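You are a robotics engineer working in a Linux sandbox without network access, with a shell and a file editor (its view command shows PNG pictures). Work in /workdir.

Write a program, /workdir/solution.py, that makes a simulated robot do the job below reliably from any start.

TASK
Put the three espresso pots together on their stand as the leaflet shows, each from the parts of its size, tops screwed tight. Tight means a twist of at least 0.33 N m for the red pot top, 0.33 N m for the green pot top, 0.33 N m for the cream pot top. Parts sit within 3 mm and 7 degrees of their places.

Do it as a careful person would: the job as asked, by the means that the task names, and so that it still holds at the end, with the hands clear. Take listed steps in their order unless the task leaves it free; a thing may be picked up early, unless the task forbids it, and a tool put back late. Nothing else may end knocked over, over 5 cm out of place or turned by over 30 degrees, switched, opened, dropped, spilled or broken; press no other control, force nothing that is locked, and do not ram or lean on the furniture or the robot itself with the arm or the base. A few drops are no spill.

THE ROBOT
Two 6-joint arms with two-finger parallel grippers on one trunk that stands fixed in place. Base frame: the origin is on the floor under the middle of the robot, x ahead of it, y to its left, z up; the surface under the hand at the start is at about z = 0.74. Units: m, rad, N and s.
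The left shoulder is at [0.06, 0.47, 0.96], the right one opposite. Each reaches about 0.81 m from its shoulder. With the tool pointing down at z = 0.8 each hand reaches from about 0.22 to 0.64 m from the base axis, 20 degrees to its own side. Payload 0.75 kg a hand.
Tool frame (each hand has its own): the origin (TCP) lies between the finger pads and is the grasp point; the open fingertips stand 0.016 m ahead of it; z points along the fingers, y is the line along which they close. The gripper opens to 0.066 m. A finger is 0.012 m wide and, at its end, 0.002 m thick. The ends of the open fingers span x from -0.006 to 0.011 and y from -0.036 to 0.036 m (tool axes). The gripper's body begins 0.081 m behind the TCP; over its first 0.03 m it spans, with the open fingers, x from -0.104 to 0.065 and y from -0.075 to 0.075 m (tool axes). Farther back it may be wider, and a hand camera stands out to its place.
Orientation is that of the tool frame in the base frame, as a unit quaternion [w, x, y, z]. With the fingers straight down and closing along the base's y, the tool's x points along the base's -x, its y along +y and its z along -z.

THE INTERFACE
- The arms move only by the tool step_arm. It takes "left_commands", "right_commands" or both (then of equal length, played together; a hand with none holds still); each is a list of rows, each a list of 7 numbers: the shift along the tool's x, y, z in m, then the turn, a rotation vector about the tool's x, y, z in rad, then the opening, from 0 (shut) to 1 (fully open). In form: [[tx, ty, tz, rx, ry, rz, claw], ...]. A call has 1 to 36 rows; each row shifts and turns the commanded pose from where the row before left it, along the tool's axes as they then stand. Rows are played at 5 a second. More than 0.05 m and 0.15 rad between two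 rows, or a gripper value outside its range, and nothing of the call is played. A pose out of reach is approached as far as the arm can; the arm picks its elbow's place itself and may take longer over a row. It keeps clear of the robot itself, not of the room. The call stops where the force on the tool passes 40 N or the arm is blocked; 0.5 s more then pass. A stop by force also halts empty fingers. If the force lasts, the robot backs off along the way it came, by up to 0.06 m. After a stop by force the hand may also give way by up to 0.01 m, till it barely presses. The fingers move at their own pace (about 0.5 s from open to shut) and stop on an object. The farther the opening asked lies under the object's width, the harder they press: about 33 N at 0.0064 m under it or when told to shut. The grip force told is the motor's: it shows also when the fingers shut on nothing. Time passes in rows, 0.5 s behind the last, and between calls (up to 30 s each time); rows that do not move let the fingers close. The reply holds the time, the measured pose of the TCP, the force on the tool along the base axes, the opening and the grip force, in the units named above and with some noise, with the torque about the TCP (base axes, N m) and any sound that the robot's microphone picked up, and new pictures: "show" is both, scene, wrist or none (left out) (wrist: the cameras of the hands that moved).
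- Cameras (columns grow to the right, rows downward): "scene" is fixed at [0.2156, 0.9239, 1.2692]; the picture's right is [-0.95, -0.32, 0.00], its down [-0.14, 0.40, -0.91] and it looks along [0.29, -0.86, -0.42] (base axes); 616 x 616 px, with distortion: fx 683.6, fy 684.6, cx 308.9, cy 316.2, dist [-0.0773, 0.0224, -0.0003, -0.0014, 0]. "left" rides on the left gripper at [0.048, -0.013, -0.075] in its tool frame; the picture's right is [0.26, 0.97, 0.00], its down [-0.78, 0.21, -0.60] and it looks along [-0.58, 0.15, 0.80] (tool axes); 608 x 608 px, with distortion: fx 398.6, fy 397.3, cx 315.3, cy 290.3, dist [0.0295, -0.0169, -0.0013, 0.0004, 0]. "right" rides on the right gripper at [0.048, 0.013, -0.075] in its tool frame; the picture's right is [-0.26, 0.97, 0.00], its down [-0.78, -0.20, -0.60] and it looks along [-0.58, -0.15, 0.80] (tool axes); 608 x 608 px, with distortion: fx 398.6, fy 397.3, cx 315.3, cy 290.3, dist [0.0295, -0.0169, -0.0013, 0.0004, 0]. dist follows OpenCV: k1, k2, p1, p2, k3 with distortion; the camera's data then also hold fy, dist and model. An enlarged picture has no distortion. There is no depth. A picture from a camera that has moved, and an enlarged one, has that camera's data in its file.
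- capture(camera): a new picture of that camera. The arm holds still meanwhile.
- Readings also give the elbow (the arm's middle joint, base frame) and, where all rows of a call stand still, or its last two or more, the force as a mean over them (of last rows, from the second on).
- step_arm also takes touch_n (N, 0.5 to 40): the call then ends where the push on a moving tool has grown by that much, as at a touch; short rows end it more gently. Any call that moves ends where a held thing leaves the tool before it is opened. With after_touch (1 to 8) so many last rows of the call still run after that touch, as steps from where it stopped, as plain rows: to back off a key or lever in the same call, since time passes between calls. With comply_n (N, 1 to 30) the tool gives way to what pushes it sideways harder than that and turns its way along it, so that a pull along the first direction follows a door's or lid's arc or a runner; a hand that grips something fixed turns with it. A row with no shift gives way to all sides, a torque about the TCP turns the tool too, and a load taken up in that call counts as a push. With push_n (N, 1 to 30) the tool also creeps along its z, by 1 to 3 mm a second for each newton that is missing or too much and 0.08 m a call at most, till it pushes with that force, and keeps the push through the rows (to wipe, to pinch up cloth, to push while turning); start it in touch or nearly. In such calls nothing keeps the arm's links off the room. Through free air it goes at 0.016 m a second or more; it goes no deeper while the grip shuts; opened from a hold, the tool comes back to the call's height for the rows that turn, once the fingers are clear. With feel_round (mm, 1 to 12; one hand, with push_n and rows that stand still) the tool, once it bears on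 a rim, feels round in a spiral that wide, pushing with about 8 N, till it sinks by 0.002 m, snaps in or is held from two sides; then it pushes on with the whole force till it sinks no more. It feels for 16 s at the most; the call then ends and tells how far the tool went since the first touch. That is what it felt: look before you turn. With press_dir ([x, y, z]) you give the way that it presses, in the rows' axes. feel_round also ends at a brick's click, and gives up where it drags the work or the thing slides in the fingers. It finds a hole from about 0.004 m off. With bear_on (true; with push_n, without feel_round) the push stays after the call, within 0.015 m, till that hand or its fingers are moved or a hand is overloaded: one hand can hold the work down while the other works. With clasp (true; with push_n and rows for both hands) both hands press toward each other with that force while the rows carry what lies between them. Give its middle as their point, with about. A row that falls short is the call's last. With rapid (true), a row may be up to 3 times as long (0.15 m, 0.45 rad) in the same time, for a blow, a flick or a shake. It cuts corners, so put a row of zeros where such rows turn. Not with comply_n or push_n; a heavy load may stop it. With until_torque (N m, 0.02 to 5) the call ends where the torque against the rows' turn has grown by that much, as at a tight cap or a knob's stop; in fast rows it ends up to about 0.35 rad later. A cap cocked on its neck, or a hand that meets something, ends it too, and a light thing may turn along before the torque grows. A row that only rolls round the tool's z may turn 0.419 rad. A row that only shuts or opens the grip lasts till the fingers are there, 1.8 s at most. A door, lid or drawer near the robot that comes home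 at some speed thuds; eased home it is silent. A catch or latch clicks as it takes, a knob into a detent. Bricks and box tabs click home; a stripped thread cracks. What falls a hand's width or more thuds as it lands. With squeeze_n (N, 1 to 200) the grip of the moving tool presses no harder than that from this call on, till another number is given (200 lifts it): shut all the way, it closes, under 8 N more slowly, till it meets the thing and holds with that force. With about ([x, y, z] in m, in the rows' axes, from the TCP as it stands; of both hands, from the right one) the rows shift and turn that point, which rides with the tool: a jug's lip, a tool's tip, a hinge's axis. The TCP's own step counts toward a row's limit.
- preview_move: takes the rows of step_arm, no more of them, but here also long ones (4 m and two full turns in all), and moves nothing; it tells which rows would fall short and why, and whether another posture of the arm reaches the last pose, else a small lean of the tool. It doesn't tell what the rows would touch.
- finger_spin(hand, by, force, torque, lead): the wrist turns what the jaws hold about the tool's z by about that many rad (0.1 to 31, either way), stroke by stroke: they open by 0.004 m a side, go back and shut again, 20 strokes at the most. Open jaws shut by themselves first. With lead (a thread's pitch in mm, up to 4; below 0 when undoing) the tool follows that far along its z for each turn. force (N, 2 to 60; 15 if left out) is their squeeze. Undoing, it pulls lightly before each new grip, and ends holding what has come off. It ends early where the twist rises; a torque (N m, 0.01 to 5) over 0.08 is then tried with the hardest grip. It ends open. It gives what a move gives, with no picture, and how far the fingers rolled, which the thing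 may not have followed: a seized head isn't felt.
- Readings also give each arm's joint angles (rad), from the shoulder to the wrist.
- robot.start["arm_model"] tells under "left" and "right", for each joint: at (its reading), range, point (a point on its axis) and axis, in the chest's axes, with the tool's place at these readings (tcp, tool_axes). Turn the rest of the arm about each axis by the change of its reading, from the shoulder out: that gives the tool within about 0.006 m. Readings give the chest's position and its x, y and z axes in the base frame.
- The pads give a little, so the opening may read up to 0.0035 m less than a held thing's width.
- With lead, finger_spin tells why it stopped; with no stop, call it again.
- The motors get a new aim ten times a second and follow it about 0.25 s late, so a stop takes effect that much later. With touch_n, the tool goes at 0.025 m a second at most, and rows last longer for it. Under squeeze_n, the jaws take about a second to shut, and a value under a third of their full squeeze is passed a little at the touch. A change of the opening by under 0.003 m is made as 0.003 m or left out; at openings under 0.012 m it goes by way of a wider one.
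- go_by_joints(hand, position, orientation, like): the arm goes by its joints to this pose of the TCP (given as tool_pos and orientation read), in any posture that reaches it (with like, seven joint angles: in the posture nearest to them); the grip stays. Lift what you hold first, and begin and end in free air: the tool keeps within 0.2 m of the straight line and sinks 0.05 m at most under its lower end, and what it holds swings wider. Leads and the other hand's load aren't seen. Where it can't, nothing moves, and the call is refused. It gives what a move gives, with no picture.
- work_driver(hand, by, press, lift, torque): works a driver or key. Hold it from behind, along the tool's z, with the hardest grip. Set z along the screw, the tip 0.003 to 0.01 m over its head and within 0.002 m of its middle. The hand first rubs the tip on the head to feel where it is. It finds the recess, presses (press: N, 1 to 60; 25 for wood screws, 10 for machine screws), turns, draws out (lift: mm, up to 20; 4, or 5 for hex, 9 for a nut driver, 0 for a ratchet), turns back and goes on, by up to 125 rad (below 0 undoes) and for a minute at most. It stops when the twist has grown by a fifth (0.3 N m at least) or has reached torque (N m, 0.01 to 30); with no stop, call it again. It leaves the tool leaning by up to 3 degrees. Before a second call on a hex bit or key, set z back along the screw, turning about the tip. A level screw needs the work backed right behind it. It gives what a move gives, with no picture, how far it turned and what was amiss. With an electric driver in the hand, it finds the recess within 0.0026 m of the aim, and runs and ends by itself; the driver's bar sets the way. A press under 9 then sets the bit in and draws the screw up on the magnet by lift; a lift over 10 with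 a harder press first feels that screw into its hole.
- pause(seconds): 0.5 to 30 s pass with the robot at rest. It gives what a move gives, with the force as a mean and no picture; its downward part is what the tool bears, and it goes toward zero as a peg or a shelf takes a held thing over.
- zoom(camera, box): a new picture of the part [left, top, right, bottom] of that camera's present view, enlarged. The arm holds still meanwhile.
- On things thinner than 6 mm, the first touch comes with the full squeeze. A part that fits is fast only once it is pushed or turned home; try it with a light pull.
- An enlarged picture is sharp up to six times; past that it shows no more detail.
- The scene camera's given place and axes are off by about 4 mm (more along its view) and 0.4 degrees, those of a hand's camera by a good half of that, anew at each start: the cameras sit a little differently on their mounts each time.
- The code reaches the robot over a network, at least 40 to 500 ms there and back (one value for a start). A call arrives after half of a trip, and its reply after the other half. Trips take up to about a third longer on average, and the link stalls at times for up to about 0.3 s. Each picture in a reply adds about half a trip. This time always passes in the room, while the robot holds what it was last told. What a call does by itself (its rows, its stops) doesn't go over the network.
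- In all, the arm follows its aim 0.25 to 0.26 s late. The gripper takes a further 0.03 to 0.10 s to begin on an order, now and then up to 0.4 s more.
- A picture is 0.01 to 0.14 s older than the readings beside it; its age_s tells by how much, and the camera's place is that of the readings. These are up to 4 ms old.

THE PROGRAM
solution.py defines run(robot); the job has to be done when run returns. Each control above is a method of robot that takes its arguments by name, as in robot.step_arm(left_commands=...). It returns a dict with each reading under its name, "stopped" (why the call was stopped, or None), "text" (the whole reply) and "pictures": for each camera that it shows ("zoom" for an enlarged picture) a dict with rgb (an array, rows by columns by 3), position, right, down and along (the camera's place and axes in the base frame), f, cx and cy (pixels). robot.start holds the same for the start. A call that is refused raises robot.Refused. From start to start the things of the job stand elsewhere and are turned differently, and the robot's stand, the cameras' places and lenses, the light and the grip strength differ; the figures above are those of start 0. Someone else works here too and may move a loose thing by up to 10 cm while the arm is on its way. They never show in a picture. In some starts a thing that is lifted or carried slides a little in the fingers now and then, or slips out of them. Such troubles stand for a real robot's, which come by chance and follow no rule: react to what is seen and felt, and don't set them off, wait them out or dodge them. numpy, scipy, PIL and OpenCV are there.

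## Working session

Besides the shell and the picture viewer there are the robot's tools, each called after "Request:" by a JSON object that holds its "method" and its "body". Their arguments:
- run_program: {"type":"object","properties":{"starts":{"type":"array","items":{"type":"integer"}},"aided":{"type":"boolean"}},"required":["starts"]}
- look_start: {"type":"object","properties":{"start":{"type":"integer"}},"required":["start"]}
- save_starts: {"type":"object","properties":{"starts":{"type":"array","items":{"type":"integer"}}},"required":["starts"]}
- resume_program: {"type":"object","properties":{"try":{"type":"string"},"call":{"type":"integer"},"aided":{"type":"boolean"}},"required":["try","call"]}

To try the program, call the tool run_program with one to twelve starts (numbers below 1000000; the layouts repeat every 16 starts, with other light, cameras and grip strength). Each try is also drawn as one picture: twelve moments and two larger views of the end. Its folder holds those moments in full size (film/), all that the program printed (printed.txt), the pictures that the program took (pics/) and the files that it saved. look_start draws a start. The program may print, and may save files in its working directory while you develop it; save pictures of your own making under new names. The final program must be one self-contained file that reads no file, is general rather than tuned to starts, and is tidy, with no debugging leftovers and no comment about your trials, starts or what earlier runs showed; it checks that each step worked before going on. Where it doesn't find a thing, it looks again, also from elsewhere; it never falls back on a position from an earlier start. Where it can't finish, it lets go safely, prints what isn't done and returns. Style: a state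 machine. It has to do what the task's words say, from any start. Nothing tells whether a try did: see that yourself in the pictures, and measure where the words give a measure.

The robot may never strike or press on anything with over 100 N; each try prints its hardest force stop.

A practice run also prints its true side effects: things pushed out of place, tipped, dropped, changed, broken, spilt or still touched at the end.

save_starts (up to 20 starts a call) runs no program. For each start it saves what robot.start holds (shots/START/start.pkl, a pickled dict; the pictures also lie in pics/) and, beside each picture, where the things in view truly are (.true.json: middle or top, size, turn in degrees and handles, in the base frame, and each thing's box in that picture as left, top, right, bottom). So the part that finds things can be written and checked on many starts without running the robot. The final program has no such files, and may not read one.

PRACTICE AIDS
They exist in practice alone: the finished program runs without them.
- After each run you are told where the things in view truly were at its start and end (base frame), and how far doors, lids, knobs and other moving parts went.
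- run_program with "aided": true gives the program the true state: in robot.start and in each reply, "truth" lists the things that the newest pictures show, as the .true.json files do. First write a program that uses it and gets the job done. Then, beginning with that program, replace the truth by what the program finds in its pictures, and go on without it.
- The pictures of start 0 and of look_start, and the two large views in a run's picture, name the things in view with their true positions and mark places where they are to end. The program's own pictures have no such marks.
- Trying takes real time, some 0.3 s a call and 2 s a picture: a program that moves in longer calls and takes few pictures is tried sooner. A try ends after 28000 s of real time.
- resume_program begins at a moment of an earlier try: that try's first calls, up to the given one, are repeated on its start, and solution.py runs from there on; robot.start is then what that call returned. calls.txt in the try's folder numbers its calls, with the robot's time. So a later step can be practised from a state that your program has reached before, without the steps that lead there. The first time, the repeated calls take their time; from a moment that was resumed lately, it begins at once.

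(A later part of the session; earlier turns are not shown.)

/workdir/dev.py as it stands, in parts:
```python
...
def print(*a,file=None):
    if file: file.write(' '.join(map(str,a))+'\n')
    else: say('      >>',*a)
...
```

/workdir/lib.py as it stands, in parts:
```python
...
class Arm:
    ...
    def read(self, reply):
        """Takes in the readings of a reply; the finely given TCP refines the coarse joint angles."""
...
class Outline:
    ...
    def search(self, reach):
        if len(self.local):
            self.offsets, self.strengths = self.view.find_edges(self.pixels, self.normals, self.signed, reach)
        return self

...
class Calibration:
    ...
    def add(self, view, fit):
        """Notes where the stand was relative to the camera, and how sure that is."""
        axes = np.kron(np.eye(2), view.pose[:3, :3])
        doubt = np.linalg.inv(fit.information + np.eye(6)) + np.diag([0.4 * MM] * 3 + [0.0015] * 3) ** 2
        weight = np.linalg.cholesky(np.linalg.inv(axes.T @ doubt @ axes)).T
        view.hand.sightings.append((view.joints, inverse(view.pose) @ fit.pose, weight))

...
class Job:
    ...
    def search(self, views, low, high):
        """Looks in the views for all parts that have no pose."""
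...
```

```bash
cd /workdir; cat > z1.py <<'E'
import re,glob,sys,numpy as np
R=[]
for f in sorted(sum((glob.glob('runs/%s_*/dev.txt'%r) for r in sys.argv[2:]),[])):
    L=open(f).read().split('\n'); part=None
    for i,l in enumerate(L):
        m=re.search(r'held_fit \d+ (\w+ \w+)',l)
        if m: part=m.group(1)
        m=re.search(r'settled (\d+) (\d+) (\w+) \[(.*)\]',l)
        if m and 'unsettled' not in l and sys.argv[1] in part:
            v=eval('['+m.group(4)+']')
            nxt=L[i+1]; off=next((x for x in L[i+1:i+9] if 'offset' in x),'')
            R.append((v[2],f[5:-8],int(m.group(1)),int(m.group(2))-int(m.group(1)),m.group(3),v[:2],nxt.split()[-1] if nxt.split() else '',off.strip()[7:110]))
R.sort()
print(len(R),np.percentile([r[0] for r in R],[5,25,50,75,95]))
for r in R[:22]: print(*r)
print('bad:')
for r in R:
    if r[6]=='verify' and 'choose True' not in r[7]: print(*r)
E
python3 z1.py gasket 048 049 050 056; python3 z1.py disc 048 049 050 056 | cut -c1-200
```

```text
126 [-3.4  -2.1  -1.25 -0.2   0.75]
-16.5 049_start77 410 12 False [-0.8, 0.1] -1.01] 
-4.6 056_start99 283 7 True [-0.3, -0.1] -0.28] 
-4.1 049_start73 354 12 False [0.1, -0.4] lower 
-3.8 048_start51 258 14 False [0.2, -0.2] 0.01] 
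-3.8 056_start102 413 2 True [0.1, -0.3] verify [0.0, 0.0, 0.0] choose True True TRUE [1.0, -1.0, 0.2] tilt 0 yaw -58.0 (0)
-3.7 049_start73 304 7 True [-0.0, -0.1] -0.09] 
-3.4 049_start70 438 5 True [0.5, -0.2] verify [-2.0, 1.6, -0.0] choose True True TRUE [0.0, 0.0, 1.7] tilt 3 yaw -44.0 (0)
-3.4 050_start89 490 5 True [-0.1, -0.1] verify [-0.6, -1.3, 1.4] centre False True TRUE [1.0, 0.0, 1.2] tilt 3 yaw -71.0 (0)
-3.3 056_start100 346 7 True [0.2, -0.3] verify [-0.9, -2.0, -1.7] verify False True TRUE [3.0, -1.0, 2.2] tilt 7 yaw -128.0 (0)
-3.0 056_start100 299 4 True [0.2, -0.2] verify [0.0, 0.0, 0.0] choose True True TRUE [0.0, 1.0, 0.2] tilt 0 yaw -67.0 (0)
-2.9 049_start70 353 5 True [-0.4, 0.4] ] 
-2.9 049_start72 285 6 True [0.5, -0.1] verify [0.5, 0.1, 3.7] centre False True TRUE [2.0, -2.0, 2.8] tilt 5 yaw -68.0 (0)
-2.9 056_start107 324 4 True [-0.2, 0.1] verify [0.0, 0.0, 0.0] verify False True TRUE [10.0, 6.0, 0.2] tilt 18 yaw -136.0 (0)
-2.9 056_start107 416 6 True [-0.4, -0.4] verify [-0.5, 2.5, 1.4] centre False True TRUE [0.0, -1.0, 1.2] tilt 3 yaw -107.0 (0)
-2.8 056_start103 314 10 True [-0.2, 0.5] ] 
-2.8 056_start98 328 3 True [0.4, 0.1] verify [0.5, -0.9, -0.1] centre False True TRUE [1.0, 0.0, 1.2] tilt 3 yaw -23.0 (0)
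-2.7 050_start82 299 7 True [0.3, 0.2] verify [-0.9, 0.0, 1.1] centre False True TRUE [-2.0, -1.0, 2.2] tilt 4 yaw -102.0 (0)
-2.7 056_start107 383 7 True [0.5, -0.2] 1.94] [0.0, 0.0, 0.0] choose True True TRUE [0.0, 0.0, 0.0] tilt 0 yaw -14.0 (0)
-2.6 049_start69 376 10 True [-0.4, 0.4] verify [-0.6, 0.4, 2.0] centre False True TRUE [-1.0, 1.0, 1.7] tilt 3 yaw -96.0 (0)
-2.6 049_start72 348 4 True [0.3, 0.3] verify [0.1, -0.3, -0.0] choose True True TRUE [1.0, 0.0, 0.7] tilt 0 yaw -32.0 (0)
-2.6 050_start80 393 7 True [-0.3, -0.0] verify [0.0, 0.0, 0.0] choose True True TRUE [0.0, 0.0, 0.2] tilt 0 yaw -57.0 (0)
-2.6 056_start108 259 6 True [-0.4, 0.1] verify [0.0, 0.0, 0.0] choose True True TRUE [0.0, -1.0, 0.2] tilt 0 yaw -45.0 (0)
bad:
-3.4 050_start89 490 5 True [-0.1, -0.1] verify [-0.6, -1.3, 1.4] centre False True TRUE [1.0, 0.0, 1.2] tilt 3 yaw -71.0 (0)
-3.3 056_start100 346 7 True [0.2, -0.3] verify [-0.9, -2.0, -1.7] verify False True TRUE [3.0, -1.0, 2.2] tilt 7 yaw -128.0 (0)
-2.9 049_start72 285 6 True [0.5, -0.1] verify [0.5, 0.1, 3.7] centre False True TRUE [2.0, -2.0, 2.8] tilt 5 yaw -68.0 (0)
-2.9 056_start107 324 4 True [-0.2, 0.1] verify [0.0, 0.0, 0.0] verify False True TRUE [10.0, 6.0, 0.2] tilt 18 yaw -136.0 (0)
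-2.9 056_start107 416 6 True [-0.4, -0.4] verify [-0.5, 2.5, 1.4] centre False True TRUE [0.0, -1.0, 1.2] tilt 3 yaw -107.0 (0)
-2.8 056_start98 328 3 True [0.4, 0.1] verify [0.5, -0.9, -0.1] centre False True TRUE [1.0, 0.0, 1.2] tilt 3 yaw -23.0 (0)
-2.7 050_start82 299 7 True [0.3, 0.2] verify [-0.9, 0.0, 1.1] centre False True TRUE [-2.0, -1.0, 2.2] tilt 4 yaw -102.0 (0)
-2.6 049_start69 376 10 True [-0.4, 0.4] verify [-0.6, 0.4, 2.0] centre False True TRUE [-1.0, 1.0, 1.7] tilt 3 yaw -96.0 (0)
-2.5 050_start81 310 5 True [-0.3, -0.4] verify [-3.4, 3.4, 2.4] centre False True TRUE [-2.0, 2.0, 2.2] tilt 4 yaw -105.0 (0)
-2.2 049_start77 262 5 True [0.1, -0.1] verify [-4.9, -7.6, 1.2] choose False True TRUE [-4.0, -7.0, 1.8] tilt 14 yaw 4.0 (0)
-2.1 049_start71 436 2 True [0.0, -0.1] verify [0.1, 0.5, 2.3] centre False True TRUE [2.0, 1.0, 2.7] tilt 3 yaw -81.0 (0)
-2.1 050_start91 367 3 True [0.4, -0.2] verify [1.1, 0.1, 2.2] centre False True TRUE [2.0, 1.0, 2.2] tilt 4 yaw -149.0 (0)
-2.0 050_start89 396 4 True [-0.0, 0.1] verify [-1.5, 0.0, 2.2] centre False True TRUE [1.0, 1.0, 1.2] tilt 4 yaw -30.0 (0)
-2.0 056_start110 301 3 True [-0.2, -0.4] verify [-1.0, 1.0, 0.9] centre False True TRUE [1.0, -1.0, 2.2] tilt 3 yaw -12.0 (0)
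-1.7 048_start51 296 4 True [0.0, -0.0] verify [0.4, -0.2, 3.1] centre False True TRUE [1.0, 0.0, 1.8] tilt 4 yaw -57.0 (0)
-1.7 049_start69 344 3 True [-0.4, -0.2] verify [-1.6, -1.7, 2.2] centre False True TRUE [0.0, 0.0, 1.8] tilt 3 yaw -160.0 (0)
-1.7 049_start75 409 6 True [-0.1, 0.0] verify [-0.2, -0.4, 2.3] centre False True TRUE [1.0, 0.0, 1.7] tilt 3 yaw 42.0 (0)
-1.7 050_start91 333 5 True [0.0, 0.2] verify [-0.4, -0.1, 1.7] centre False True TRUE [1.0, 0.0, 1.2] tilt 4 yaw -74.0 (0)
-1.6 050_start82 337 6 True [-0.1, 0.2] verify [-0.2, 0.4, 2.2] centre False True TRUE [1.0, 0.0, 1.2] tilt 3 yaw -23.0 (0)
-1.6 050_start93 316 4 True [-0.4, -0.1] verify [0.5, -0.6, 2.6] centre False True TRUE [3.0, -2.0, 2.2] tilt 5 yaw -41.0 (0)
-1.5 050_start85 283 5 True [0.2, -0.3] verify [-0.3, 0.2, 2.1] centre False True TRUE [1.0, 1.0, 1.2] tilt 4 yaw -130.0 (0)
-1.5 050_start89 427 6 True [0.3, -0.0] verify [-0.2, 0.3, 1.5] centre False True TRUE [1.0, 1.0, 1.2] tilt 3 yaw -6.0 (0)
-1.4 049_start68 354 4 True [-0.1, 0.5] verify [0.1, -0.0, 2.2] centre False True TRUE [0.0, 1.0, 1.7] tilt 2 yaw -151.0 (0)
-1.4 056_start103 416 7 True [0.1, -0.5] verify [1.7, -0.5, 1.4] centre False True TRUE [2.0, -2.0, 2.2] tilt 4 yaw -82.0 (0)
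-1.2 049_start79 249 3 True [0.2, 0.2] verify [0.6, -0.2, 2.5] centre False True TRUE [0.0, 1.0, 1.8] tilt 4 yaw -71.0 (0)
-1.1 049_start70 315 7 True [-0.3, 0.3] verify [0.2, 0.5, 2.8] centre False True TRUE [2.0, 0.0, 2.8] tilt 5 yaw 37.0 (0)
-0.9 050_start85 315 2 True [0.1, 0.1] verify [0.1, -0.0, 1.8] centre False True TRUE [1.0, -1.0, 1.2] tilt 3 yaw -110.0 (0)
-0.9 050_start93 261 1 True [0.1, 0.2] verify [1.2, 0.3, 2.5] centre False True TRUE [1.0, 0.0, 2.2] tilt 5 yaw -131.0 (0)
-0.8 049_start70 380 3 True [-0.3, 0.1] verify [-4.6, 3.8, 2.2] centre False True TRUE [-5.0, 5.0, 1.7] tilt 9 yaw 28.0 (0)
-0.6 056_start98 366 1 True [-0.1, -0.2] verify [0.0, 0.0, 0.0] verify False True TRUE [-2.0, -6.0, 1.2] tilt 7 yaw -35.0 (0)
-0.4 050_start81 277 7 True [-0.0, 0.4] verify [-0.1, 0.5, 1.9] centre False True TRUE [0.0, -1.0, 1.2] tilt 4 yaw -157.0 (0)
-0.3 048_start51 439 6 True [0.2, -0.4] verify [0.6, 2.5, 2.5] centre False True TRUE [1.0, 0.0, 6.7] tilt 8 yaw -114.0 (0)
-0.3 049_start73 447 1 True [0.3, 0.1] verify [-0.0, 0.1, 2.1] centre False True TRUE [1.0, 0.0, 1.7] tilt 3 yaw -82.0 (0)
-0.3 050_start90 240 7 True [0.1, -0.4] verify [-0.2, -0.2, 2.0] centre False True TRUE [1.0, 0.0, 1.2] tilt 3 yaw 15.0 (0)
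-0.2 049_start69 429 3 True [-0.1, 0.3] verify [0.6, 0.4, 2.7] centre False True TRUE [2.0, 1.0, 2.7] tilt 3 yaw -15.0 (0)
-0.2 049_start74 301 1 True [0.1, -0.4] verify [0.3, -0.0, 2.2] centre False True TRUE [0.0, 0.0, 0.7] tilt 0 yaw -33.0 (0)
-0.2 049_start79 283 1 True [0.3, -0.2] verify [0.8, -0.3, 2.6] centre False True TRUE [1.0, 0.0, 2.7] tilt 4 yaw 11.0 (0)
-0.2 050_start83 585 1 True [-0.3, -0.1] verify [-0.1, 0.2, 2.0] centre False True TRUE [0.0, 1.0, 1.2] tilt 3 yaw -116.0 (0)
-0.1 050_start85 345 2 True [-0.1, -0.3] verify [0.1, 0.1, 2.3] centre False True TRUE [1.0, 0.0, 1.2] tilt 3 yaw -20.0 (0)
0.0 049_start68 305 1 True [-0.3, -0.2] verify [-0.9, 0.3, 2.9] centre False True TRUE [-2.0, 1.0, 2.8] tilt 5 yaw -70.0 (0)
0.2 056_start104 424 1 True [-0.0, -0.2] verify [0.0, -0.6, 1.2] centre False True TRUE [2.0, -1.0, 1.2] tilt 3 yaw -40.0 (0)
0.5 049_start73 382 3 True [0.2, 0.3] verify [-0.3, 0.3, 2.8] centre False True TRUE [1.0, 2.0, 2.7] tilt 4 yaw -136.0 (0)
1.3 050_start87 480 0 True [-0.4, -0.0] verify [-0.4, 0.4, 2.1] centre False True TRUE [1.0, 0.0, 1.2] tilt 3 yaw 25.0 (0)
126 [-3.1 -1.4 -0.5  0.8  1.7]
-4.9 056_start102 486 7 True [-0.2, 0.1] -0.06] 
-4.1 056_start100 631 12 False [-1.4, -0.4] lower [0.0, 0.0, 0.0] choose True True TRUE [1.0, 0.0, 0.4] tilt 0 yaw -146.0 (0)
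-3.8 050_start89 630 8 True [-0.3, -0.5] ] 
-3.4 056_start103 453 4 True [-0.3, -0.1] ] 
-3.3 050_start85 399 10 True [0.1, -0.2] verify [0.0, 0.0, 0.0] choose True True TRUE [1.0, 0.0, 0.4] tilt 0 yaw -54.0 (0)
-3.2 056_start105 488 5 True [0.5, 0.1] 0.02] 
-3.1 049_start71 648 5 True [-0.1, 0.2] verify [0.5, 0.7, 3.1] centre False True TRUE [0.0, 1.0, 1.0] tilt 0 yaw -26.0 (0)
-3.1 056_start110 375 8 True [0.5, -0.3] verify [0.0, 0.0, 0.0] choose True True TRUE [1.0, 1.0, 0.4] tilt 0 yaw -89.0 (0)
-2.9 050_start87 539 10 True [-0.1, -0.5] -0.03] 
-2.9 056_start105 440 3 True [-0.1, -0.3] -0.01] 
-2.8 050_start89 525 2 True [0.4, -0.0] -0.02] 
-2.8 056_start107 446 4 True [0.5, -0.0] verify [0.0, 0.0, 0.0] choose True True TRUE [1.0, -1.0, 0.4] tilt 0 yaw 5.0 (0)
-2.5 048_start51 734 8 True [-0.1, 0.1] 0.42] 
-2.5 050_start87 526 7 True [0.5, 0.2] 0.06] 
-2.4 050_start93 391 3 True [0.2, -0.3] verify [0.0, 0.0, 0.0] choose True True TRUE [-1.0, 1.0, 0.4] tilt 0 yaw -91.0 (0)
-2.3 049_start69 664 1 True [-0.2, 0.0] -0.75] 
-2.3 049_start72 482 6 True [0.4, 0.2] verify [0.5, -0.1, -0.0] choose True True TRUE [1.0, -2.0, 3.0] tilt 180 yaw -108.0 (0)
-2.3 056_start108 323 7 True [-0.0, -0.5] verify [0.0, 0.0, 0.0] choose True True TRUE [0.0, 0.0, 0.4] tilt 0 yaw -85.0 (0)
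-2.2 049_start74 380 7 True [-0.2, 0.1] verify [-0.5, 0.3, -0.0] choose True True TRUE [1.0, -1.0, 1.0] tilt 0 yaw -115.0 (0)
-2.2 056_start98 436 10 True [-0.1, 0.5] verify [0.0, 0.0, 0.0] choose True True TRUE [0.0, 0.0, 0.4] tilt 0 yaw -117.0 (0)
-2.1 050_start87 508 12 False [-0.7, -0.4] 0.01] 
-2.1 056_start104 505 11 True [-0.5, 0.3] verify [0.0, 0.0, 0.0] choose True True TRUE [1.0, 0.0, 0.4] tilt 0 yaw -126.0 (0)
bad:
-3.1 049_start71 648 5 True [-0.1, 0.2] verify [0.5, 0.7, 3.1] centre False True TRUE [0.0, 1.0, 1.0] tilt 0 yaw -26.0 (0)
-1.8 050_start81 445 5 True [0.4, 0.4] verify [0.1, 0.5, 2.1] centre False True TRUE [-1.0, -1.0, 2.4] tilt 3 yaw -85.0 (0)
-1.4 050_start80 436 2 True [0.1, -0.4] verify [0.6, 4.7, 2.0] centre False True TRUE [1.0, 4.0, 3.4] tilt 3 yaw 13.0 (0)
-1.1 050_start93 354 1 True [-0.0, -0.2] verify [-0.9, -1.6, 2.0] centre False True TRUE [1.0, 0.0, 0.4] tilt 0 yaw 65.0 (0)
-1.1 056_start101 394 6 True [-0.3, 0.0] verify [0.4, 2.4, 2.2] centre False True TRUE [2.0, 4.0, 2.4] tilt 4 yaw 51.0 (0)
-0.9 050_start90 369 7 True [0.5, 0.1] verify [1.4, 1.9, 2.3] centre False True TRUE [4.0, 2.0, 1.4] tilt 3 yaw -148.0 (0)
-0.8 050_start80 461 3 True [-0.3, -0.3] verify [-0.8, 0.3, 2.5] centre False True TRUE [1.0, 0.0, 0.4] tilt 0 yaw -90.0 (0)
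-0.7 050_start81 380 6 True [0.1, 0.1] verify [-1.2, -0.8, 2.8] centre False True TRUE [2.0, 2.0, 1.4] tilt 4 yaw 180.0 (0)
-0.5 050_start83 619 2 True [0.4, 0.1] verify [-0.5, 0.1, 3.9] centre False True TRUE [2.0, 2.0, 2.4] tilt 4 yaw -169.0 (0)
-0.5 050_start89 576 7 True [0.1, -0.3] verify [6.5, 0.8, 3.8] centre False True TRUE [8.0, 2.0, 3.4] tilt 3 yaw -44.0 (0)
-0.5 050_start90 336 5 True [0.2, -0.3] verify [-0.7, -0.5, 2.4] centre False True TRUE [0.0, 0.0, 0.4] tilt 0 yaw -82.0 (0)
-0.3 056_start107 488 11 True [0.3, -0.0] verify [-1.0, -1.2, 2.3] centre False True TRUE [0.0, 0.0, 2.4] tilt 3 yaw 23.0 (0)
0.3 049_start70 587 6 True [0.0, 0.4] verify [1.0, -0.3, 2.8] centre False True TRUE [-1.0, 1.0, 2.0] tilt 2 yaw -114.0 (0)
0.5 049_start71 497 2 True [-0.2, 0.3] verify [-4.3, 1.9, 2.9] centre False True TRUE [-3.0, 2.0, 3.0] tilt 4 yaw -23.0 (0)
0.8 049_start68 385 6 True [0.4, 0.2] verify [-0.7, 2.4, 3.2] centre False True TRUE [1.0, 2.0, 3.0] tilt 5 yaw -53.0 (0)
1.0 049_start71 539 7 True [0.4, 0.4] verify [-0.8, 2.2, 3.0] centre False True TRUE [1.0, 2.0, 3.0] tilt 4 yaw -14.0 (0)
1.3 049_start72 427 2 True [0.1, 0.4] verify [3.8, -0.4, 3.9] choose False True TRUE [4.0, -1.0, 4.0] tilt 2 yaw 16.0 (0)
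1.7 049_start69 585 0 True [-0.3, -0.1] verify [-2.4, -2.5, -0.4] centre False True TRUE [-13.0, 65.0, -44.0] tilt 44 yaw 35.0 (0)
1.7 049_start78 315 1 True [0.0, 0.4] verify [2.7, -3.3, 2.8] centre False True TRUE [4.0, -4.0, 3.0] tilt 5 yaw -4.0 (0)
```

```bash
cd /workdir; for s in 110 111; do echo == $s; grep -n -A12 "approach medium lid" runs/056_start$s/dev.txt | cut -c1-170 | tail -24; done; python3 - <<'E'
from PIL import Image
import glob
ims=[]
for s in (110,111):
    f=sorted(glob.glob('/workdir/runs/056_start%d/film/*'%s)); print(f[-3:])
E
ls runs/056_start110 | grep -v -E "^(ck|p0|p1)"
```

```text
== 110
305:968 == approach medium lid right cost 0.03 final True pitch 0.05 at [460.9, -613.9, 738.5]
306-      examined 970 medium lid n108 sup 0.69 [-0.2, -0.9, 0.6] tilt 0.2
307-970   take
308-      unsettled 971 976 [-0.9, 0.5, 3.0, 3.6, 5.8, 2.5]
309-      open 13.7 of 15.0
310-980   carry
311-      held_fit 982 medium lid n75 sup 0.62 [-0.1, 0.1, -0.2] tilt 0.2
312-      seat_fit 983 medium top n105 sup 0.65 [-1.1, -1.6, -0.3] tilt 0.1
313-983   lower
314-      held_fit 985 medium lid n75 sup 0.63 [0.0, 0.0, 0.0] tilt 0.2
315-      settled 985 997 False [-0.7, -0.1, -3.3]
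316-      sink 997 1002 [-0.6, -1.0, 0.9] q [ 0.64  0.54  1.32 -0.01  1.25  0.26]
317-1004   verify
== 111
363:994 == approach medium lid right cost 0.60 final True pitch 0.65 at [712.3, -369.6, 739.4]
364-      examined 996 medium lid n102 sup 0.69 [-0.2, -0.2, 0.3] tilt 0.1
365-996   take
366-      open 13.6 of 15.0
367-1004   carry
368-      held_fit 1006 medium lid n78 sup 0.65 [-0.8, -0.4, -2.7] tilt 1.1
369-      seat_fit 1007 medium top n76 sup 0.76 [-0.5, -0.5, 0.4] tilt 0.1
370-1007   lower
371-      held_fit 1009 medium lid n78 sup 0.66 [-0.0, -0.0, 0.0] tilt 0.1
372-      settled 1009 1011 True [-0.0, -0.2, -1.9]
373-      sink 1011 1014 [-0.2, -0.7, 0.2] q [ 0.85  0.68  1.19 -0.13  0.66  0.27]
374-1016   verify
375-      placed_fit 1018 medium lid n103 sup 0.67 [-0.5, -0.6, -0.8] tilt 0.0
['/workdir/runs/056_start110/film/09_1231s.png', '/workdir/runs/056_start110/film/10_1519s.png', '/workdir/runs/056_start110/film/11_1697s.png']
['/workdir/runs/056_start111/film/09_1161s.png', '/workdir/runs/056_start111/film/10_1358s.png', '/workdir/runs/056_start111/film/11_1603s.png']
calls.txt
dev.txt
film
film.png
fits.pkl
inch.txt
lag.jsonl
log.jsonl
pics
printed.txt
solution.py
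```

```bash
cd /workdir; grep -h -E "twists|leave" runs/056_*/dev.txt | cut -c1-330 | head -80
```

```text
      twists [0.05, 0.1, 0.11, 0.1, 0.1, 0.11, 0.14, 0.65, 0.58] turned 16.2
751   leave
      twists [0.18, 0.15, 0.19, 0.15, 0.12, 0.16, 0.15, 0.16, 0.14, 0.15, 0.18, 0.14, 0.12, 0.19, 0.35, 0.59, 0.58] turned 14.3
925   leave
      twists [0.13, 0.17, 0.13, 0.14, 0.12, 0.14, 0.15, 0.64, 0.76] turned 16.2
570   leave
      twists [0.0, 0.08, 0.14, 0.1, 0.13, 0.11, 0.16, 0.14, 0.12, 0.14, 0.13, 0.13, 0.12, 0.55, 0.69] turned 14.6
707   leave
      twists [0.16, 0.13, 0.18, 0.16, 0.15, 0.19, 0.17, 0.15, 0.16, 0.16, 0.18, 0.2, 0.16, 0.18, 0.39, 0.53, 0.69] turned 14.3
878   leave
      twists [0.27, 0.27, 0.24, 0.25, 0.29, 0.24, 0.26, 0.23, 0.27, 0.23, 0.28, 0.28, 0.07, 0.23, 0.38, 0.61, 0.43, 0.52, 0.59, 0.39, 0.51, 0.41, 0.46] turned 19.3
794   leave
      twists [0.29, 0.27, 0.26, 0.23, 0.29, 0.3, 0.24, 0.25, 0.22, 0.31, 0.28, 0.26, 0.26, 0.3, 0.44, 0.46, 0.52, 0.51, 0.77, 0.47, 0.72] turned 17.6
978   leave
      twists [0.2, 0.09, 0.16, 0.19, 0.19, 0.2, 0.18, 0.19, 0.19, 0.18, 0.14, 0.17, 0.18, 0.16, 0.26, 0.8, 0.81] turned 14.3
1147   leave
      twists [0.08, 0.14, 0.13, 0.14, 0.0, 0.11, 0.14, 0.11, 0.06, 0.13, 0.19, 0.4, 0.52, 0.53] turned 15.6
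709   leave
      twists [0.25, 0.31, 0.27, 0.24, 0.27, 0.24, 0.22, 0.22, 0.22, 0.23, 0.22, 0.33, 0.09, 0.32, 0.32, 0.52, 0.48, 0.67, 0.48, 0.46, 0.47, 0.47, 0.45] turned 19.3
915   leave
      twists [0.36, 0.35, 0.31, 0.36, 0.32, 0.3, 0.35, 0.32, 0.2, 0.34, 0.33, 0.31, 0.32, 0.3, 0.37, 0.87, 0.83] turned 14.3
1085   leave
      twists [0.04, 0.06, 0.11, 0.08, -0.05, 0.13, 0.08, 0.34, 0.41, 0.55, 0.58] turned 19.8
631   leave
      twists [0.11, 0.15, 0.08, 0.1, 0.15, 0.15, 0.18, 0.14, 0.17, 0.05, 0.1, 0.11, 0.13, 0.14, 0.19, 0.36, 0.62, 0.7] turned 15.1
817   leave
      twists [0.16, 0.13, 0.14, 0.13, 0.13, 0.15, 0.13, 0.16, 0.15, 0.15, 0.14, 0.14, 0.1, 0.11, 0.33, 0.66, 0.66] turned 14.3
979   leave
      twists [0.1, 0.11, 0.1, 0.15, 0.13, 0.12, 0.14, 0.11, 0.08, 0.11, 0.12, 0.5, 0.51] turned 14.4
662   leave
      twists [0.22, 0.23, 0.23, 0.23, 0.2, 0.23, 0.22, 0.22, 0.22, 0.17, 0.2, 0.21, 0.25, 0.24, 0.29, 0.64, 0.66] turned 14.3
832   leave
      twists [0.12, 0.14, 0.07, 0.14, 0.12, 0.13, 0.15, 0.17, 0.02, 0.1, 0.15, 0.48, 0.38, 0.66, 0.67] turned 16.7
652   leave
      twists [0.17, 0.16, 0.19, 0.2, 0.22, 0.21, 0.24, 0.2, 0.24, 0.21, 0.16, 0.28, 0.0, 0.21, 0.34, 0.78, 0.8] turned 14.3
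886   leave
      twists [0.2, 0.15, 0.18, 0.12, 0.23, 0.16, 0.05, 0.18, 0.22, 0.22, 0.11, 0.1, 0.23, 0.2, 0.38, 0.38, 0.62, 0.55] turned 15.1
1083   leave
      twists [0.13, 0.07, 0.12, 0.13, 0.12, 0.13, 0.07, 0.1, 0.13, 0.15, 0.16, 0.13, 0.15, 0.14, 0.41, 0.43, 0.48, 0.54, 0.57] turned 16.5
533   leave
      twists [0.11, 0.16, 0.14, 0.08, 0.0, 0.09, 0.15, 0.59, 0.71] turned 16.2
642   leave
      twists [0.24, 0.3, 0.23, 0.22, 0.25, 0.23, 0.3, 0.26, 0.23, 0.26, 0.25, 0.27, 0.31, 0.26, 0.34, 0.77, 0.83] turned 14.3
804   leave
      twists [0.07, 0.12, 0.15, 0.16, 0.17, 0.12, 0.14, 0.14, 0.16, 0.13, 0.14, 0.15, 0.12, 0.13, 0.43, 0.47, 0.52, 0.51, 0.7] turned 16.5
583   leave
      twists [0.11, 0.08, 0.12, 0.11, 0.08, 0.07, 0.11, 0.52, 0.64] turned 16.2
721   leave
      twists [0.18, 0.23, 0.21, 0.22, 0.21, 0.22, 0.23, 0.24, 0.22, 0.21, 0.07, 0.22, 0.23, 0.2, 0.39, 0.67, 0.52, 0.75] turned 15.1
938   leave
      twists [0.1, 0.19, 0.1, 0.14, 0.11, 0.13, 0.14, 0.13, 0.13, 0.22, 0.55, 0.58] turned 15.5
608   leave
      twists [0.16, 0.19, 0.22, 0.14, 0.23, 0.19, 0.17, 0.19, 0.23, 0.2, 0.15, 0.1, 0.21, 0.2, 0.27, 0.45, 0.5, 0.66, 0.75] turned 16.0
789   leave
      twists [0.13, 0.14, 0.08, 0.07, 0.03, 0.11, 0.08, 0.72, 0.81] turned 16.2
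962   leave
      twists [0.06, 0.09, 0.07, 0.07, 0.1, 0.13, 0.13, 0.11, 0.14, 0.28, 0.45, 0.45] turned 15.5
604   leave
      twists [0.14, 0.19, -0.06, 0.11, 0.16, 0.14, 0.05, 0.14, 0.13, 0.15, 0.19, 0.1, 0.11, 0.18, 0.17, 0.62, 0.72] turned 14.3
771   leave
      twists [0.11, 0.12, 0.14, 0.08, 0.14, 0.13, 0.13, 0.07, 0.14, 0.07, 0.11, 0.12, 0.27, 0.63, 0.72] turned 14.6
919   leave
      twists [0.23, 0.24, 0.22, 0.22, 0.17, 0.18, 0.18, 0.17, 0.18, 0.23, 0.15, 0.22, 0.18, 0.17, 0.21, 0.4, 0.31, 0.44, 0.35, 0.39, 0.47, 0.34, 0.4] turned 19.3
648   leave
      twists [0.09, 0.09, 0.14, 0.07, 0.09, 0.07, 0.13, 0.58, 0.67] turned 16.2
747   leave
      twists [0.07, 0.13, 0.14, 0.19, 0.16, 0.16, 0.14, 0.12, 0.14, 0.19, 0.13, 0.14, 0.14, 0.18, 0.2, 0.7, 0.6] turned 14.3
910   leave
```

```bash
cd /workdir; ls *.py; grep -l "yaw" *.py; grep -B26 -A3 "0.4, 0.31, 0.44" runs/056_*/dev.txt | cut -c1-220
```

```text
an.py
b1.py
b2.py
b3.py
b4.py
b5.py
b6.py
b7.py
b8.py
b9.py
bias.py
c1.py
c2.py
c3.py
c4.py
cal2.py
cal3.py
cap.py
ck.py
dev.py
devlib.py
dry.py
ds.py
dv.py
e1.py
e2.py
e3.py
e4.py
e5.py
e_hook.py
e_top.py
e_un.py
ed.py
exp.py
expl.py
fing.py
fitstand.py
fo.py
fs2.py
h1.py
h2.py
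h3.py
h4.py
h5.py
h6.py
hy.py
k1.py
k2.py
k3.py
k4.py
k5.py
k6.py
k7.py
k8.py
kin.py
l9.py
lag0.py
lag1.py
lag2.py
leans.py
lib.py
m0.py
mock.py
mont.py
mv.py
p1.py
p2.py
p3.py
p4.py
pl.py
pl2.py
q1.py
quant.py
s1.py
s2.py
s3.py
s83.py
sec.py
shapefit.py
shp.py
side.py
solution.py
st.py
st2.py
stiff.py
sv.py
t_a.py
t_ang.py
t_bas.py
t_bas2.py
t_cov.py
t_cup.py
t_dbg.py
t_find.py
t_g.py
t_gz.py
t_han.py
t_leaf.py
t_lf2.py
t_lid.py
t_loc.py
t_ly.py
t_ly2.py
t_ly3.py
t_mem.py
t_mint.py
t_mos.py
t_no.py
t_plan.py
t_rank.py
t_ring.py
t_s43.py
t_show.py
t_stand.py
t_str.py
t_sv.py
t_sv2.py
t_sv3.py
t_top.py
t_tum.py
t_ver.py
t_ver2.py
t_wall.py
t_why.py
th.py
tp.py
tp2.py
tq.py
truth.py
v1.py
v2.py
v3.py
v4.py
v5.py
v6.py
vis.py
wb.py
wb2.py
wb3.py
z1.py
zs.py
b2.py
c2.py
cal2.py
cal3.py
dev.py
e1.py
e3.py
e_hook.py
expl.py
k1.py
k2.py
k4.py
leans.py
lib.py
p4.py
pl.py
shapefit.py
shp.py
solution.py
sv.py
t_ang.py
t_dbg.py
t_han.py
t_leaf.py
t_lf2.py
t_mint.py
t_mos.py
t_plan.py
t_stand.py
t_str.py
t_ver.py
th.py
tp.py
tp2.py
v2.py
runs/056_start99/dev.txt-      held_fit 443 large disc n50 sup 0.73 [0.1, 0.0, -0.1] tilt 0.3
runs/056_start99/dev.txt-      settled 443 445 True [0.0, -0.3, 0.1]
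runs/056_start99/dev.txt-447   verify
runs/056_start99/dev.txt-      placed_fit 449 large disc n60 sup 0.84 [1.4, 0.0, 0.2] tilt 0.0
runs/056_start99/dev.txt-      offset [0.0, 0.0, 0.0] choose True True TRUE [1.0, 0.0, 0.4] tilt 0 yaw -20.0 (0)
runs/056_start99/dev.txt-449 == approach small top left cost 0.71 final True pitch 0.52 at [296.2, 361.0, 747.4]
runs/056_start99/dev.txt-449   sight
runs/056_start99/dev.txt-      seat_fit 452 small disc n60 sup 0.81 [0.0, 0.4, -0.2] tilt 0.0
runs/056_start99/dev.txt-      seat_fit 452 small boiler n123 sup 0.44 [-1.1, -0.3, 0.0] tilt 0.0
runs/056_start99/dev.txt-452 == approach small top left cost 0.71 final True pitch 0.52 at [296.2, 361.0, 747.4]
runs/056_start99/dev.txt-      examined 454 small top n167 sup 0.70 [-1.4, -0.4, -0.2] tilt 0.1
runs/056_start99/dev.txt-454   take
runs/056_start99/dev.txt-      open 4.0 of 2.6
runs/056_start99/dev.txt-462   carry
runs/056_start99/dev.txt-      held_fit 464 small top n124 sup 0.72 [0.1, -0.9, 0.4] tilt 1.2
runs/056_start99/dev.txt-464   lower
runs/056_start99/dev.txt-      held_fit 466 small top n124 sup 0.73 [0.1, -0.0, -0.0] tilt 0.3
runs/056_start99/dev.txt-      settled 466 466 True [0.2, 0.1, 0.8]
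runs/056_start99/dev.txt-      sink 466 474 [0.2, 0.2, 0.7] q [-0.64  0.76  1.14 -0.    0.75 -0.38]
runs/056_start99/dev.txt-476   verify
runs/056_start99/dev.txt-      placed_fit 478 small top n209 sup 0.71 [-0.5, -0.4, -0.5] tilt 0.1
runs/056_start99/dev.txt-      offset [-0.6, -0.3, -0.0] choose True False TRUE [-8.0, 5.0, 0.0] tilt 0 yaw 144.0 (0)
runs/056_start99/dev.txt-478 == enter small top
runs/056_start99/dev.txt-      examined 480 small top n199 sup 0.79 [1.1, 0.3, -0.0] tilt 0.3
runs/056_start99/dev.txt-      way left [0.38 0.65 0.42] span 31.9 of 36.1 q [-0.76  0.78  1.15  0.42  0.69 -0.8 ]
runs/056_start99/dev.txt-      fz 14/13/18:1:49,0 14/12/16:2:48,0 14/13/18:3:48,0 14/13/19:3:48,0 14/14/22:3:47,0 14/13/21:3:47,0 14/13/20:4:46,0 14/14/21:4:46,0 14/13/21:4:45,0 14/14/21:4:45,0 17/16/19:4:44,0 20/19/24:4
runs/056_start99/dev.txt:      twists [0.23, 0.24, 0.22, 0.22, 0.17, 0.18, 0.18, 0.17, 0.18, 0.23, 0.15, 0.22, 0.18, 0.17, 0.21, 0.4, 0.31, 0.44, 0.35, 0.39, 0.47, 0.34, 0.4] turned 19.3
runs/056_start99/dev.txt-648   leave
runs/056_start99/dev.txt-      examined 652 small top n190 sup 0.79 [1.4, 1.2, -0.6] tilt 0.5
runs/056_start99/dev.txt-      offset [1.1, 1.4, -5.7] choose True True TRUE [-8.0, -5.0, -5.0] tilt 0 yaw -145.0 (0)
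```

View /workdir/runs/056_start110/film.png

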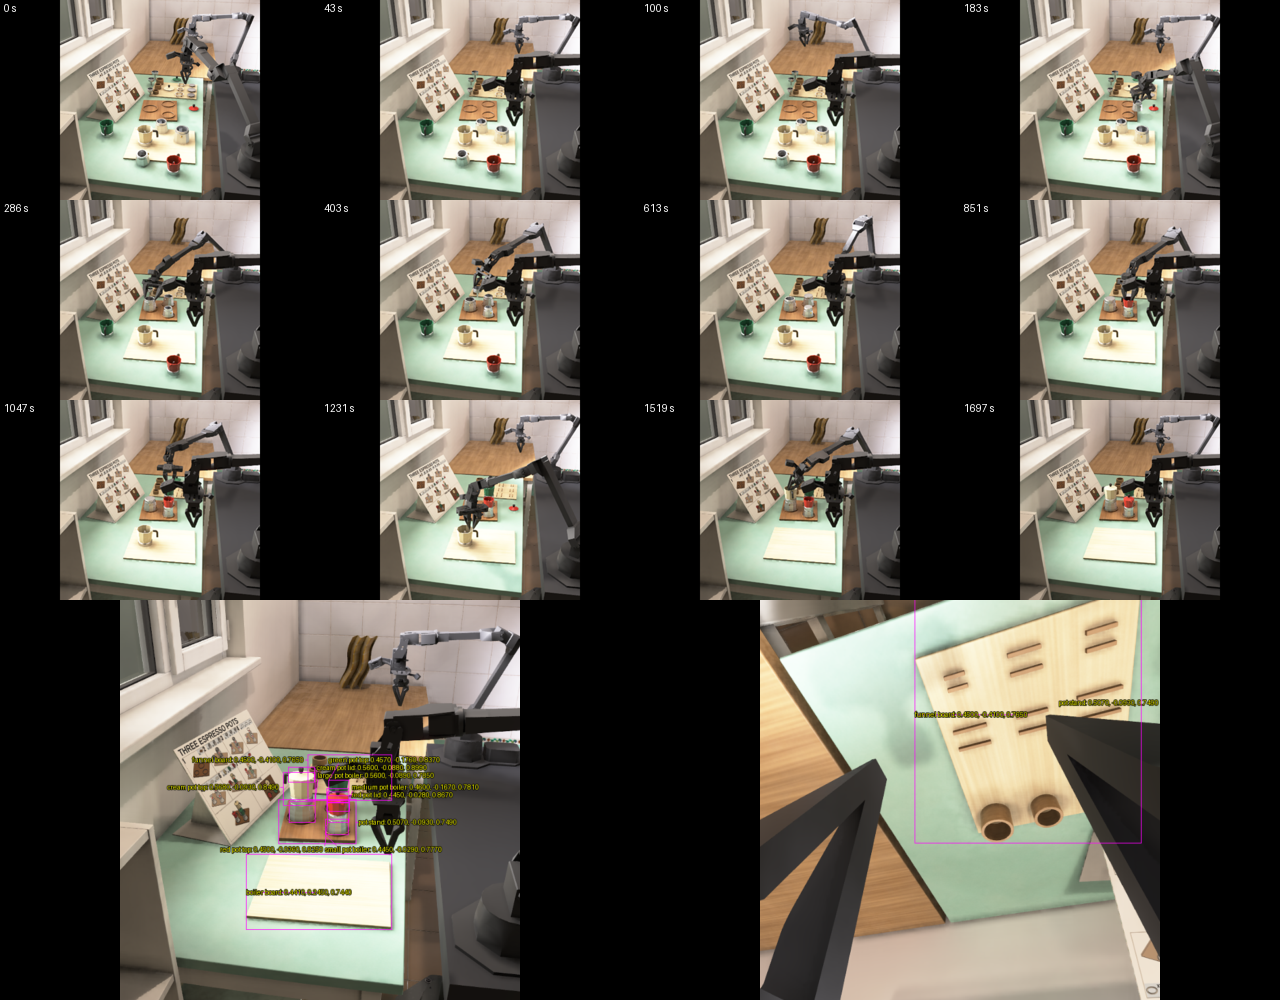

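```bash
cd /workdir; sed -n 120,175p dev.py; grep -h -B1 -E "turned 19\.[38]" runs/056_*/dev.txt | cut -c1-900; grep -A4 "^1004   verify" runs/056_start110/dev.txt | cut -c1-200; cat tq.py | head -40
```

```text
        if state!='stroke' or last!='stroke': checkpoint(robot,job,'_'+state)
        if STOP_AT and STOP_AT(job): break
        if state in('approach','enter'):
            w=job.way; say(robot.n,'==',state,job.part.name,*(('%s cost %.2f final %s pitch %.2f'%(w.hand.side,w.cost,w.final,np.arccos(-w.grasp[2,2])),'at',mm(job.part.pose[:3,3])) if state=='approach' else ()))
        elif state not in('choose','stroke'): say(robot.n,' ',state)
        try: job.step()
        except Exception: _tb.print_exc(); say(_tb.format_exc()); break
        last=state; dt=_time.process_time()-t0
        if dt>8: say('      cpu %.0f s'%dt)
        if job.state in('recover','locate'): say('      !!',job.state,job.hand.reply.get('stopped'),'open',mm(job.hand.opening))
        if state=='take' and job.hand.load: say('      open',mm(job.hand.opening),'of',mm(job.part.width))
        if state=='enter': say('      way',job.way.hand.side,np.round([job.way.cost,job.way.lean,job.way.half],2),'span',mm(job.span),'of',mm(job.part.span),'q',np.round(job.hand.q,2))
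        if state=='stroke': t=robot.truth.get(('boiler',job.part.size),{}); FZ.append('%s:%.0f:%s,%s'%(job.fz,job.part.drift*1e3,int(t.get('yaw',0)),t.get('tilt')))
        if state=='stroke' and job.state!='stroke': say('      fz',*FZ); FZ.clear()
        if state=='stroke' and job.state!='stroke': say('      twists',job.part.twists,'turned %.1f'%job.part.turned)
        if state in('verify','leave') and job.part.pose is not None: say('      offset',mm((job.part.pose-job.room.place_of(job.part))[:3,3]),job.state,job.part.placed,job.part.tight,_true_offset(robot,job,job.part))
        if state=='survey': say('      missing',[p.name for p in job.room.parts.values() if p.pose is None],'bare',len(job.room.bare))
    checkpoint(robot,job,'_end')
      fz 14/14/20:0:-127,0 14/13/18:0:-128,0 14/15/20:1:-128,0 14/14/19:1:-128,0 14/14/19:1:-128,0 14/16/22:1:-130,0 14/16/22:1:-131,0 14/16/22:1:-131,0 14/15/21:1:-132,0 14/14/18:2:-132,0 17/19/25:2:-133,0 20/20/26:3:-133,0 23/23/24:4:-132,0 23/23/30:4:-132,0 23/24/31:5:-132,0 23/24/30:5:-169,0 23/24/30:5:146,0 26/26/32:6:120,0 26/26/35:6:97,0 26/26/34:6:74,0 26/25/32:6:51,0 26/26/34:6:4,0 26/26/34:6:-16,0
      twists [0.27, 0.27, 0.24, 0.25, 0.29, 0.24, 0.26, 0.23, 0.27, 0.23, 0.28, 0.28, 0.07, 0.23, 0.38, 0.61, 0.43, 0.52, 0.59, 0.39, 0.51, 0.41, 0.46] turned 19.3
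--
      fz 14/15/21:1:-144,0 14/13/17:1:-145,0 14/13/19:2:-145,0 14/14/19:2:-145,0 14/14/20:2:-146,0 14/15/22:2:-146,0 14/14/21:3:-147,0 14/15/21:3:-147,0 14/14/17:3:-147,0 14/14/20:3:-148,0 17/17/21:3:-148,0 20/17/22:3:-148,0 23/22/22:4:-149,0 23/22/28:4:-149,0 23/22/29:5:-149,0 23/23/31:5:-165,0 23/22/30:5:163,0 26/25/33:6:130,0 26/24/32:6:111,0 26/26/35:6:81,0 26/26/34:6:54,0 26/26/34:6:29,0 26/26/35:6:8,0
      twists [0.25, 0.31, 0.27, 0.24, 0.27, 0.24, 0.22, 0.22, 0.22, 0.23, 0.22, 0.33, 0.09, 0.32, 0.32, 0.52, 0.48, 0.67, 0.48, 0.46, 0.47, 0.47, 0.45] turned 19.3
--
      fz 14/3/15:2:-135,0 14/17/19:2:-135,0 14/12/12:2:-136,0 14/12/12:3:-137,0 14/15/15:3:-138,0 17/15/15:3:-139,0 20/17/18:4:-140,0 23/18/18:4:165,0 26/21/21:4:78,0 29/22/25:5:-10,0 31/27/27:5:-97,0
      twists [0.04, 0.06, 0.11, 0.08, -0.05, 0.13, 0.08, 0.34, 0.41, 0.55, 0.58] turned 19.8
--
      fz 14/13/18:1:49,0 14/12/16:2:48,0 14/13/18:3:48,0 14/13/19:3:48,0 14/14/22:3:47,0 14/13/21:3:47,0 14/13/20:4:46,0 14/14/21:4:46,0 14/13/21:4:45,0 14/14/21:4:45,0 17/16/19:4:44,0 20/19/24:4:44,0 23/22/28:5:44,0 23/19/24:5:44,0 23/21/28:5:44,0 23/21/28:6:11,0 23/21/28:6:-30,0 26/24/31:6:-48,0 26/24/32:7:-81,0 26/25/33:7:-118,0 26/25/33:7:-155,0 26/24/32:7:-180,0 26/24/32:7:140,0
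      twists [0.23, 0.24, 0.22, 0.22, 0.17, 0.18, 0.18, 0.17, 0.18, 0.23, 0.15, 0.22, 0.18, 0.17, 0.21, 0.4, 0.31, 0.44, 0.35, 0.39, 0.47, 0.34, 0.4] turned 19.3
1004   verify
      examined 1006 medium lid n105 sup 0.60 [0.0, 0.8, -0.3] tilt 1.4
      placed_fit 1006 medium lid n106 sup 0.62 [0.0, 0.8, 0.2] tilt 0.0
      offset [0.0, 0.8, -0.0] choose True True TRUE [3.0, 9.0, 0.0] tilt 0 yaw 38.0 (0)
1006 == approach large lid right cost 0.56 final True pitch 0.65 at [495.3, -405.9, 747.4]
import sys,json,pickle
from lib import *
np.set_printoptions(precision=2,suppress=True,linewidth=200)
class R: start=pickle.load(open('shots/0/start.pkl','rb'))
run=sys.argv[1]; a0,a1=int(sys.argv[2]),int(sys.argv[3])
L={l['n']:l for l in map(json.loads,open('runs/%s/log.jsonl'%run))}
for n,side,k,q0,q,aim,*_ in map(json.loads,open('runs/%s/lag.jsonl'%run)):
    if a0<=n<=a1:
        a=Arm(R,side); r=L[n]; J=a.jacobian(np.array(q))
        print(n,'e',(np.array(aim)-q)*1e3,'dq',(np.array(q)-q0)*1e3,'tau',J.T@np.r_[r[side+'_force'],r[side+'_wrist_torque']])
print(np.array(q),J)
```

```bash
cd /workdir; cat > z2.py <<'E'
import re,glob,sys,json,numpy as np
C={'small':'red','medium':'green','large':'cream'}
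R=[]
for d in sorted(sum((glob.glob('runs/%s_*'%r) for r in sys.argv[1:]),[])):
    T={};H={}
    for l in open(d+'/log.jsonl'):
        x=json.loads(l)
        for t in x.get('truth') or []: T[t['name']]=(t.get('yaw'),x['n'],t.get('centre'))
        H[x['n']]=dict(T)
    L=open(d+'/dev.txt').read().split('\n'); 
    for i,l in enumerate(L):
        m=re.match(r'(\d+) == enter (\w+) top',l)
        if m: n0,sz=int(m.group(1)),m.group(2)
        if 'way ' in l and 'span' in l: way=l.split('[')[1].split(']')[0]
        m=re.search(r'twists (\[.*\]) turned',l)
        if m and 'leave' in L[i+1]:
            tw=np.array(eval(m.group(1))); n1=int(L[i+1].split()[0])
            rel=lambda n:(H[n][C[sz]+' pot top'][0]-H[n][sz+' pot boiler'][0])
            a=(rel(n0)-rel(min(n1+4,max(H))))%360
            fz=L[i-1].split()[-1]
            R.append((sz,a,d[5:],way,np.round(tw[-3:]-np.median(tw[:5]),2),fz.split(':')[0]))
for r in sorted(R,key=lambda r:(r[0],r[1])): print(*r)
E
python3 z2.py 049 050 056
```

```text
Traceback (most recent call last):
  File "/workdir/z2.py", line 19, in <module>
    a=(rel(n0)-rel(min(n1+4,max(H))))%360
       ~~~^^^^
  File "/workdir/z2.py", line 18, in <lambda>
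    rel=lambda n:(H[n][C[sz]+' pot top'][0]-H[n][sz+' pot boiler'][0])
                  ~~~~^^^^^^^^^^^^^^^^^^
KeyError: 'red pot top'
```

```bash
cd /workdir; python3 - <<'E'
import json
N=set()
for l in open('runs/056_start99/log.jsonl'):
    for t in json.loads(l).get('truth') or []:
        if t['name'] not in N: print(t)
        N.add(t['name'])
E
sed -i 's/            a=(rel(n0)/            if C[sz]+" pot top" not in H[n0]: continue\n            a=(rel(n0)/' z2.py; python3 z2.py 049 050 056
```

```text
{'name': 'pot stand', 'centre': [0.475, 0.012, 0.749], 'size': [0.25, 0.217, 0.018], 'yaw': 176.0, 'tilt': 0, 'foot_top_z': [0.74, 0.758]}
{'name': 'small pot boiler', 'centre': [0.402, 0.219, 0.773], 'size': [0.061, 0.064, 0.05], 'yaw': 91.0, 'tilt': 0, 'foot_top_z': [0.748, 0.798]}
{'name': 'small coffee basket', 'centre': [0.312, -0.188, 0.763], 'size': [0.044, 0.044, 0.046], 'yaw': 176.0, 'tilt': 0, 'foot_top_z': [0.74, 0.786]}
{'name': 'small gasket', 'centre': [0.408, -0.36, 0.757], 'size': [0.045, 0.045, 0.004], 'yaw': -90.0, 'tilt': 0, 'foot_top_z': [0.755, 0.758]}
{'name': 'small filter disc', 'centre': [0.328, -0.448, 0.757], 'size': [0.045, 0.045, 0.004], 'yaw': -90.0, 'tilt': 0, 'foot_top_z': [0.755, 0.759]}
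{'name': 'red pot lid', 'centre': [0.286, -0.056, 0.756], 'size': [0.062, 0.059, 0.033], 'yaw': 70.0, 'tilt': 0, 'foot_top_z': [0.74, 0.773]}
{'name': 'medium pot boiler', 'centre': [0.647, 0.209, 0.769], 'size': [0.068, 0.072, 0.058], 'yaw': -113.0, 'tilt': 0, 'foot_top_z': [0.74, 0.798]}
{'name': 'medium coffee basket', 'centre': [0.627, -0.371, 0.767], 'size': [0.052, 0.052, 0.054], 'yaw': 170.0, 'tilt': 0, 'foot_top_z': [0.74, 0.794]}
{'name': 'medium gasket', 'centre': [0.408, -0.448, 0.757], 'size': [0.053, 0.053, 0.004], 'yaw': -90.0, 'tilt': 0, 'foot_top_z': [0.755, 0.758]}
{'name': 'medium filter disc', 'centre': [0.328, -0.272, 0.757], 'size': [0.053, 0.053, 0.004], 'yaw': -90.0, 'tilt': 0, 'foot_top_z': [0.755, 0.759]}
{'name': 'green pot lid', 'centre': [0.505, -0.574, 0.756], 'size': [0.07, 0.067, 0.033], 'yaw': -41.0, 'tilt': 0, 'foot_top_z': [0.74, 0.773]}
{'name': 'large pot boiler', 'centre': [0.296, 0.226, 0.781], 'size': [0.076, 0.08, 0.066], 'yaw': 36.0, 'tilt': 0, 'foot_top_z': [0.748, 0.814]}
{'name': 'large coffee basket', 'centre': [0.57, -0.448, 0.78], 'size': [0.06, 0.06, 0.062], 'yaw': -90.0, 'tilt': 0, 'foot_top_z': [0.749, 0.812]}
{'name': 'large gasket', 'centre': [0.408, -0.272, 0.757], 'size': [0.061, 0.061, 0.004], 'yaw': -90.0, 'tilt': 0, 'foot_top_z': [0.755, 0.758]}
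{'name': 'large filter disc', 'centre': [0.328, -0.36, 0.757], 'size': [0.061, 0.061, 0.004], 'yaw': -90.0, 'tilt': 0, 'foot_top_z': [0.755, 0.759]}
{'name': 'cream pot lid', 'centre': [0.49, -0.36, 0.764], 'size': [0.078, 0.074, 0.033], 'yaw': -90.0, 'tilt': 0, 'foot_top_z': [0.748, 0.781]}
{'name': 'red pot top', 'centre': [0.295, 0.369, 0.779], 'size': [0.096, 0.061, 0.063], 'yaw': 92.0, 'tilt': 0, 'foot_top_z': [0.748, 0.811]}
large 14.0 056_start98 0.15 0.4  0.49 [0.15 0.51 0.6 ] 26/20/26
large 15.0 056_start110 0.4  0.7  0.42 [0.46 0.31 0.54] 26/20/22
large 16.0 049_start78 0.4  0.7  0.42 [0.08 0.55 0.56] 23/22/29
medium 13.0 049_start78 0.05 0.05 0.9  [0.03 0.55 0.57] 26/21/25
medium 13.0 050_start87 0.67 0.85 0.42 [-0.04  0.49  0.45] 23/23/32
medium 13.0 056_start110 0.05 0.   0.9  [0.   0.41 0.53] 26/28/29
medium 14.0 056_start98 0.21 0.5  0.42 [0.03 0.48 0.58] 23/20/24
medium 217.0 050_start89 0.46 0.75 0.42 [0.24 0.39 0.62] 26/24/32
small 12.0 049_start78 0.17 0.45 0.43 [0.15 0.41 0.39] 26/22/27
small 13.0 050_start80 0.15 0.4  0.49 [0.   0.37 0.44] 26/22/29
small 13.0 050_start87 0.14 0.35 0.56 [0.03 0.42 0.4 ] 23/22/28
small 13.0 056_start98 0.11 0.3  0.65 [0.21 0.38 0.38] 26/22/28
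small 16.0 056_start110 0.17 0.45 0.43 [0.37 0.36 0.55] 31/24/26
small 18.0 056_start99 0.38 0.65 0.42 [0.25 0.12 0.18] 26/24/32
small 215.0 056_start111 0.1  0.3  0.65 [0.11 0.44 0.47] 26/22/30
small 272.0 050_start89 0.14 0.35 0.56 [0.   0.45 0.43] 23/20/23
small 278.0 049_start71 0.14 0.35 0.56 [-0.05  0.41  0.47] 23/22/27
small 281.0 056_start105 0.14 0.35 0.56 [0.01 0.39 0.4 ] 23/20/25
```

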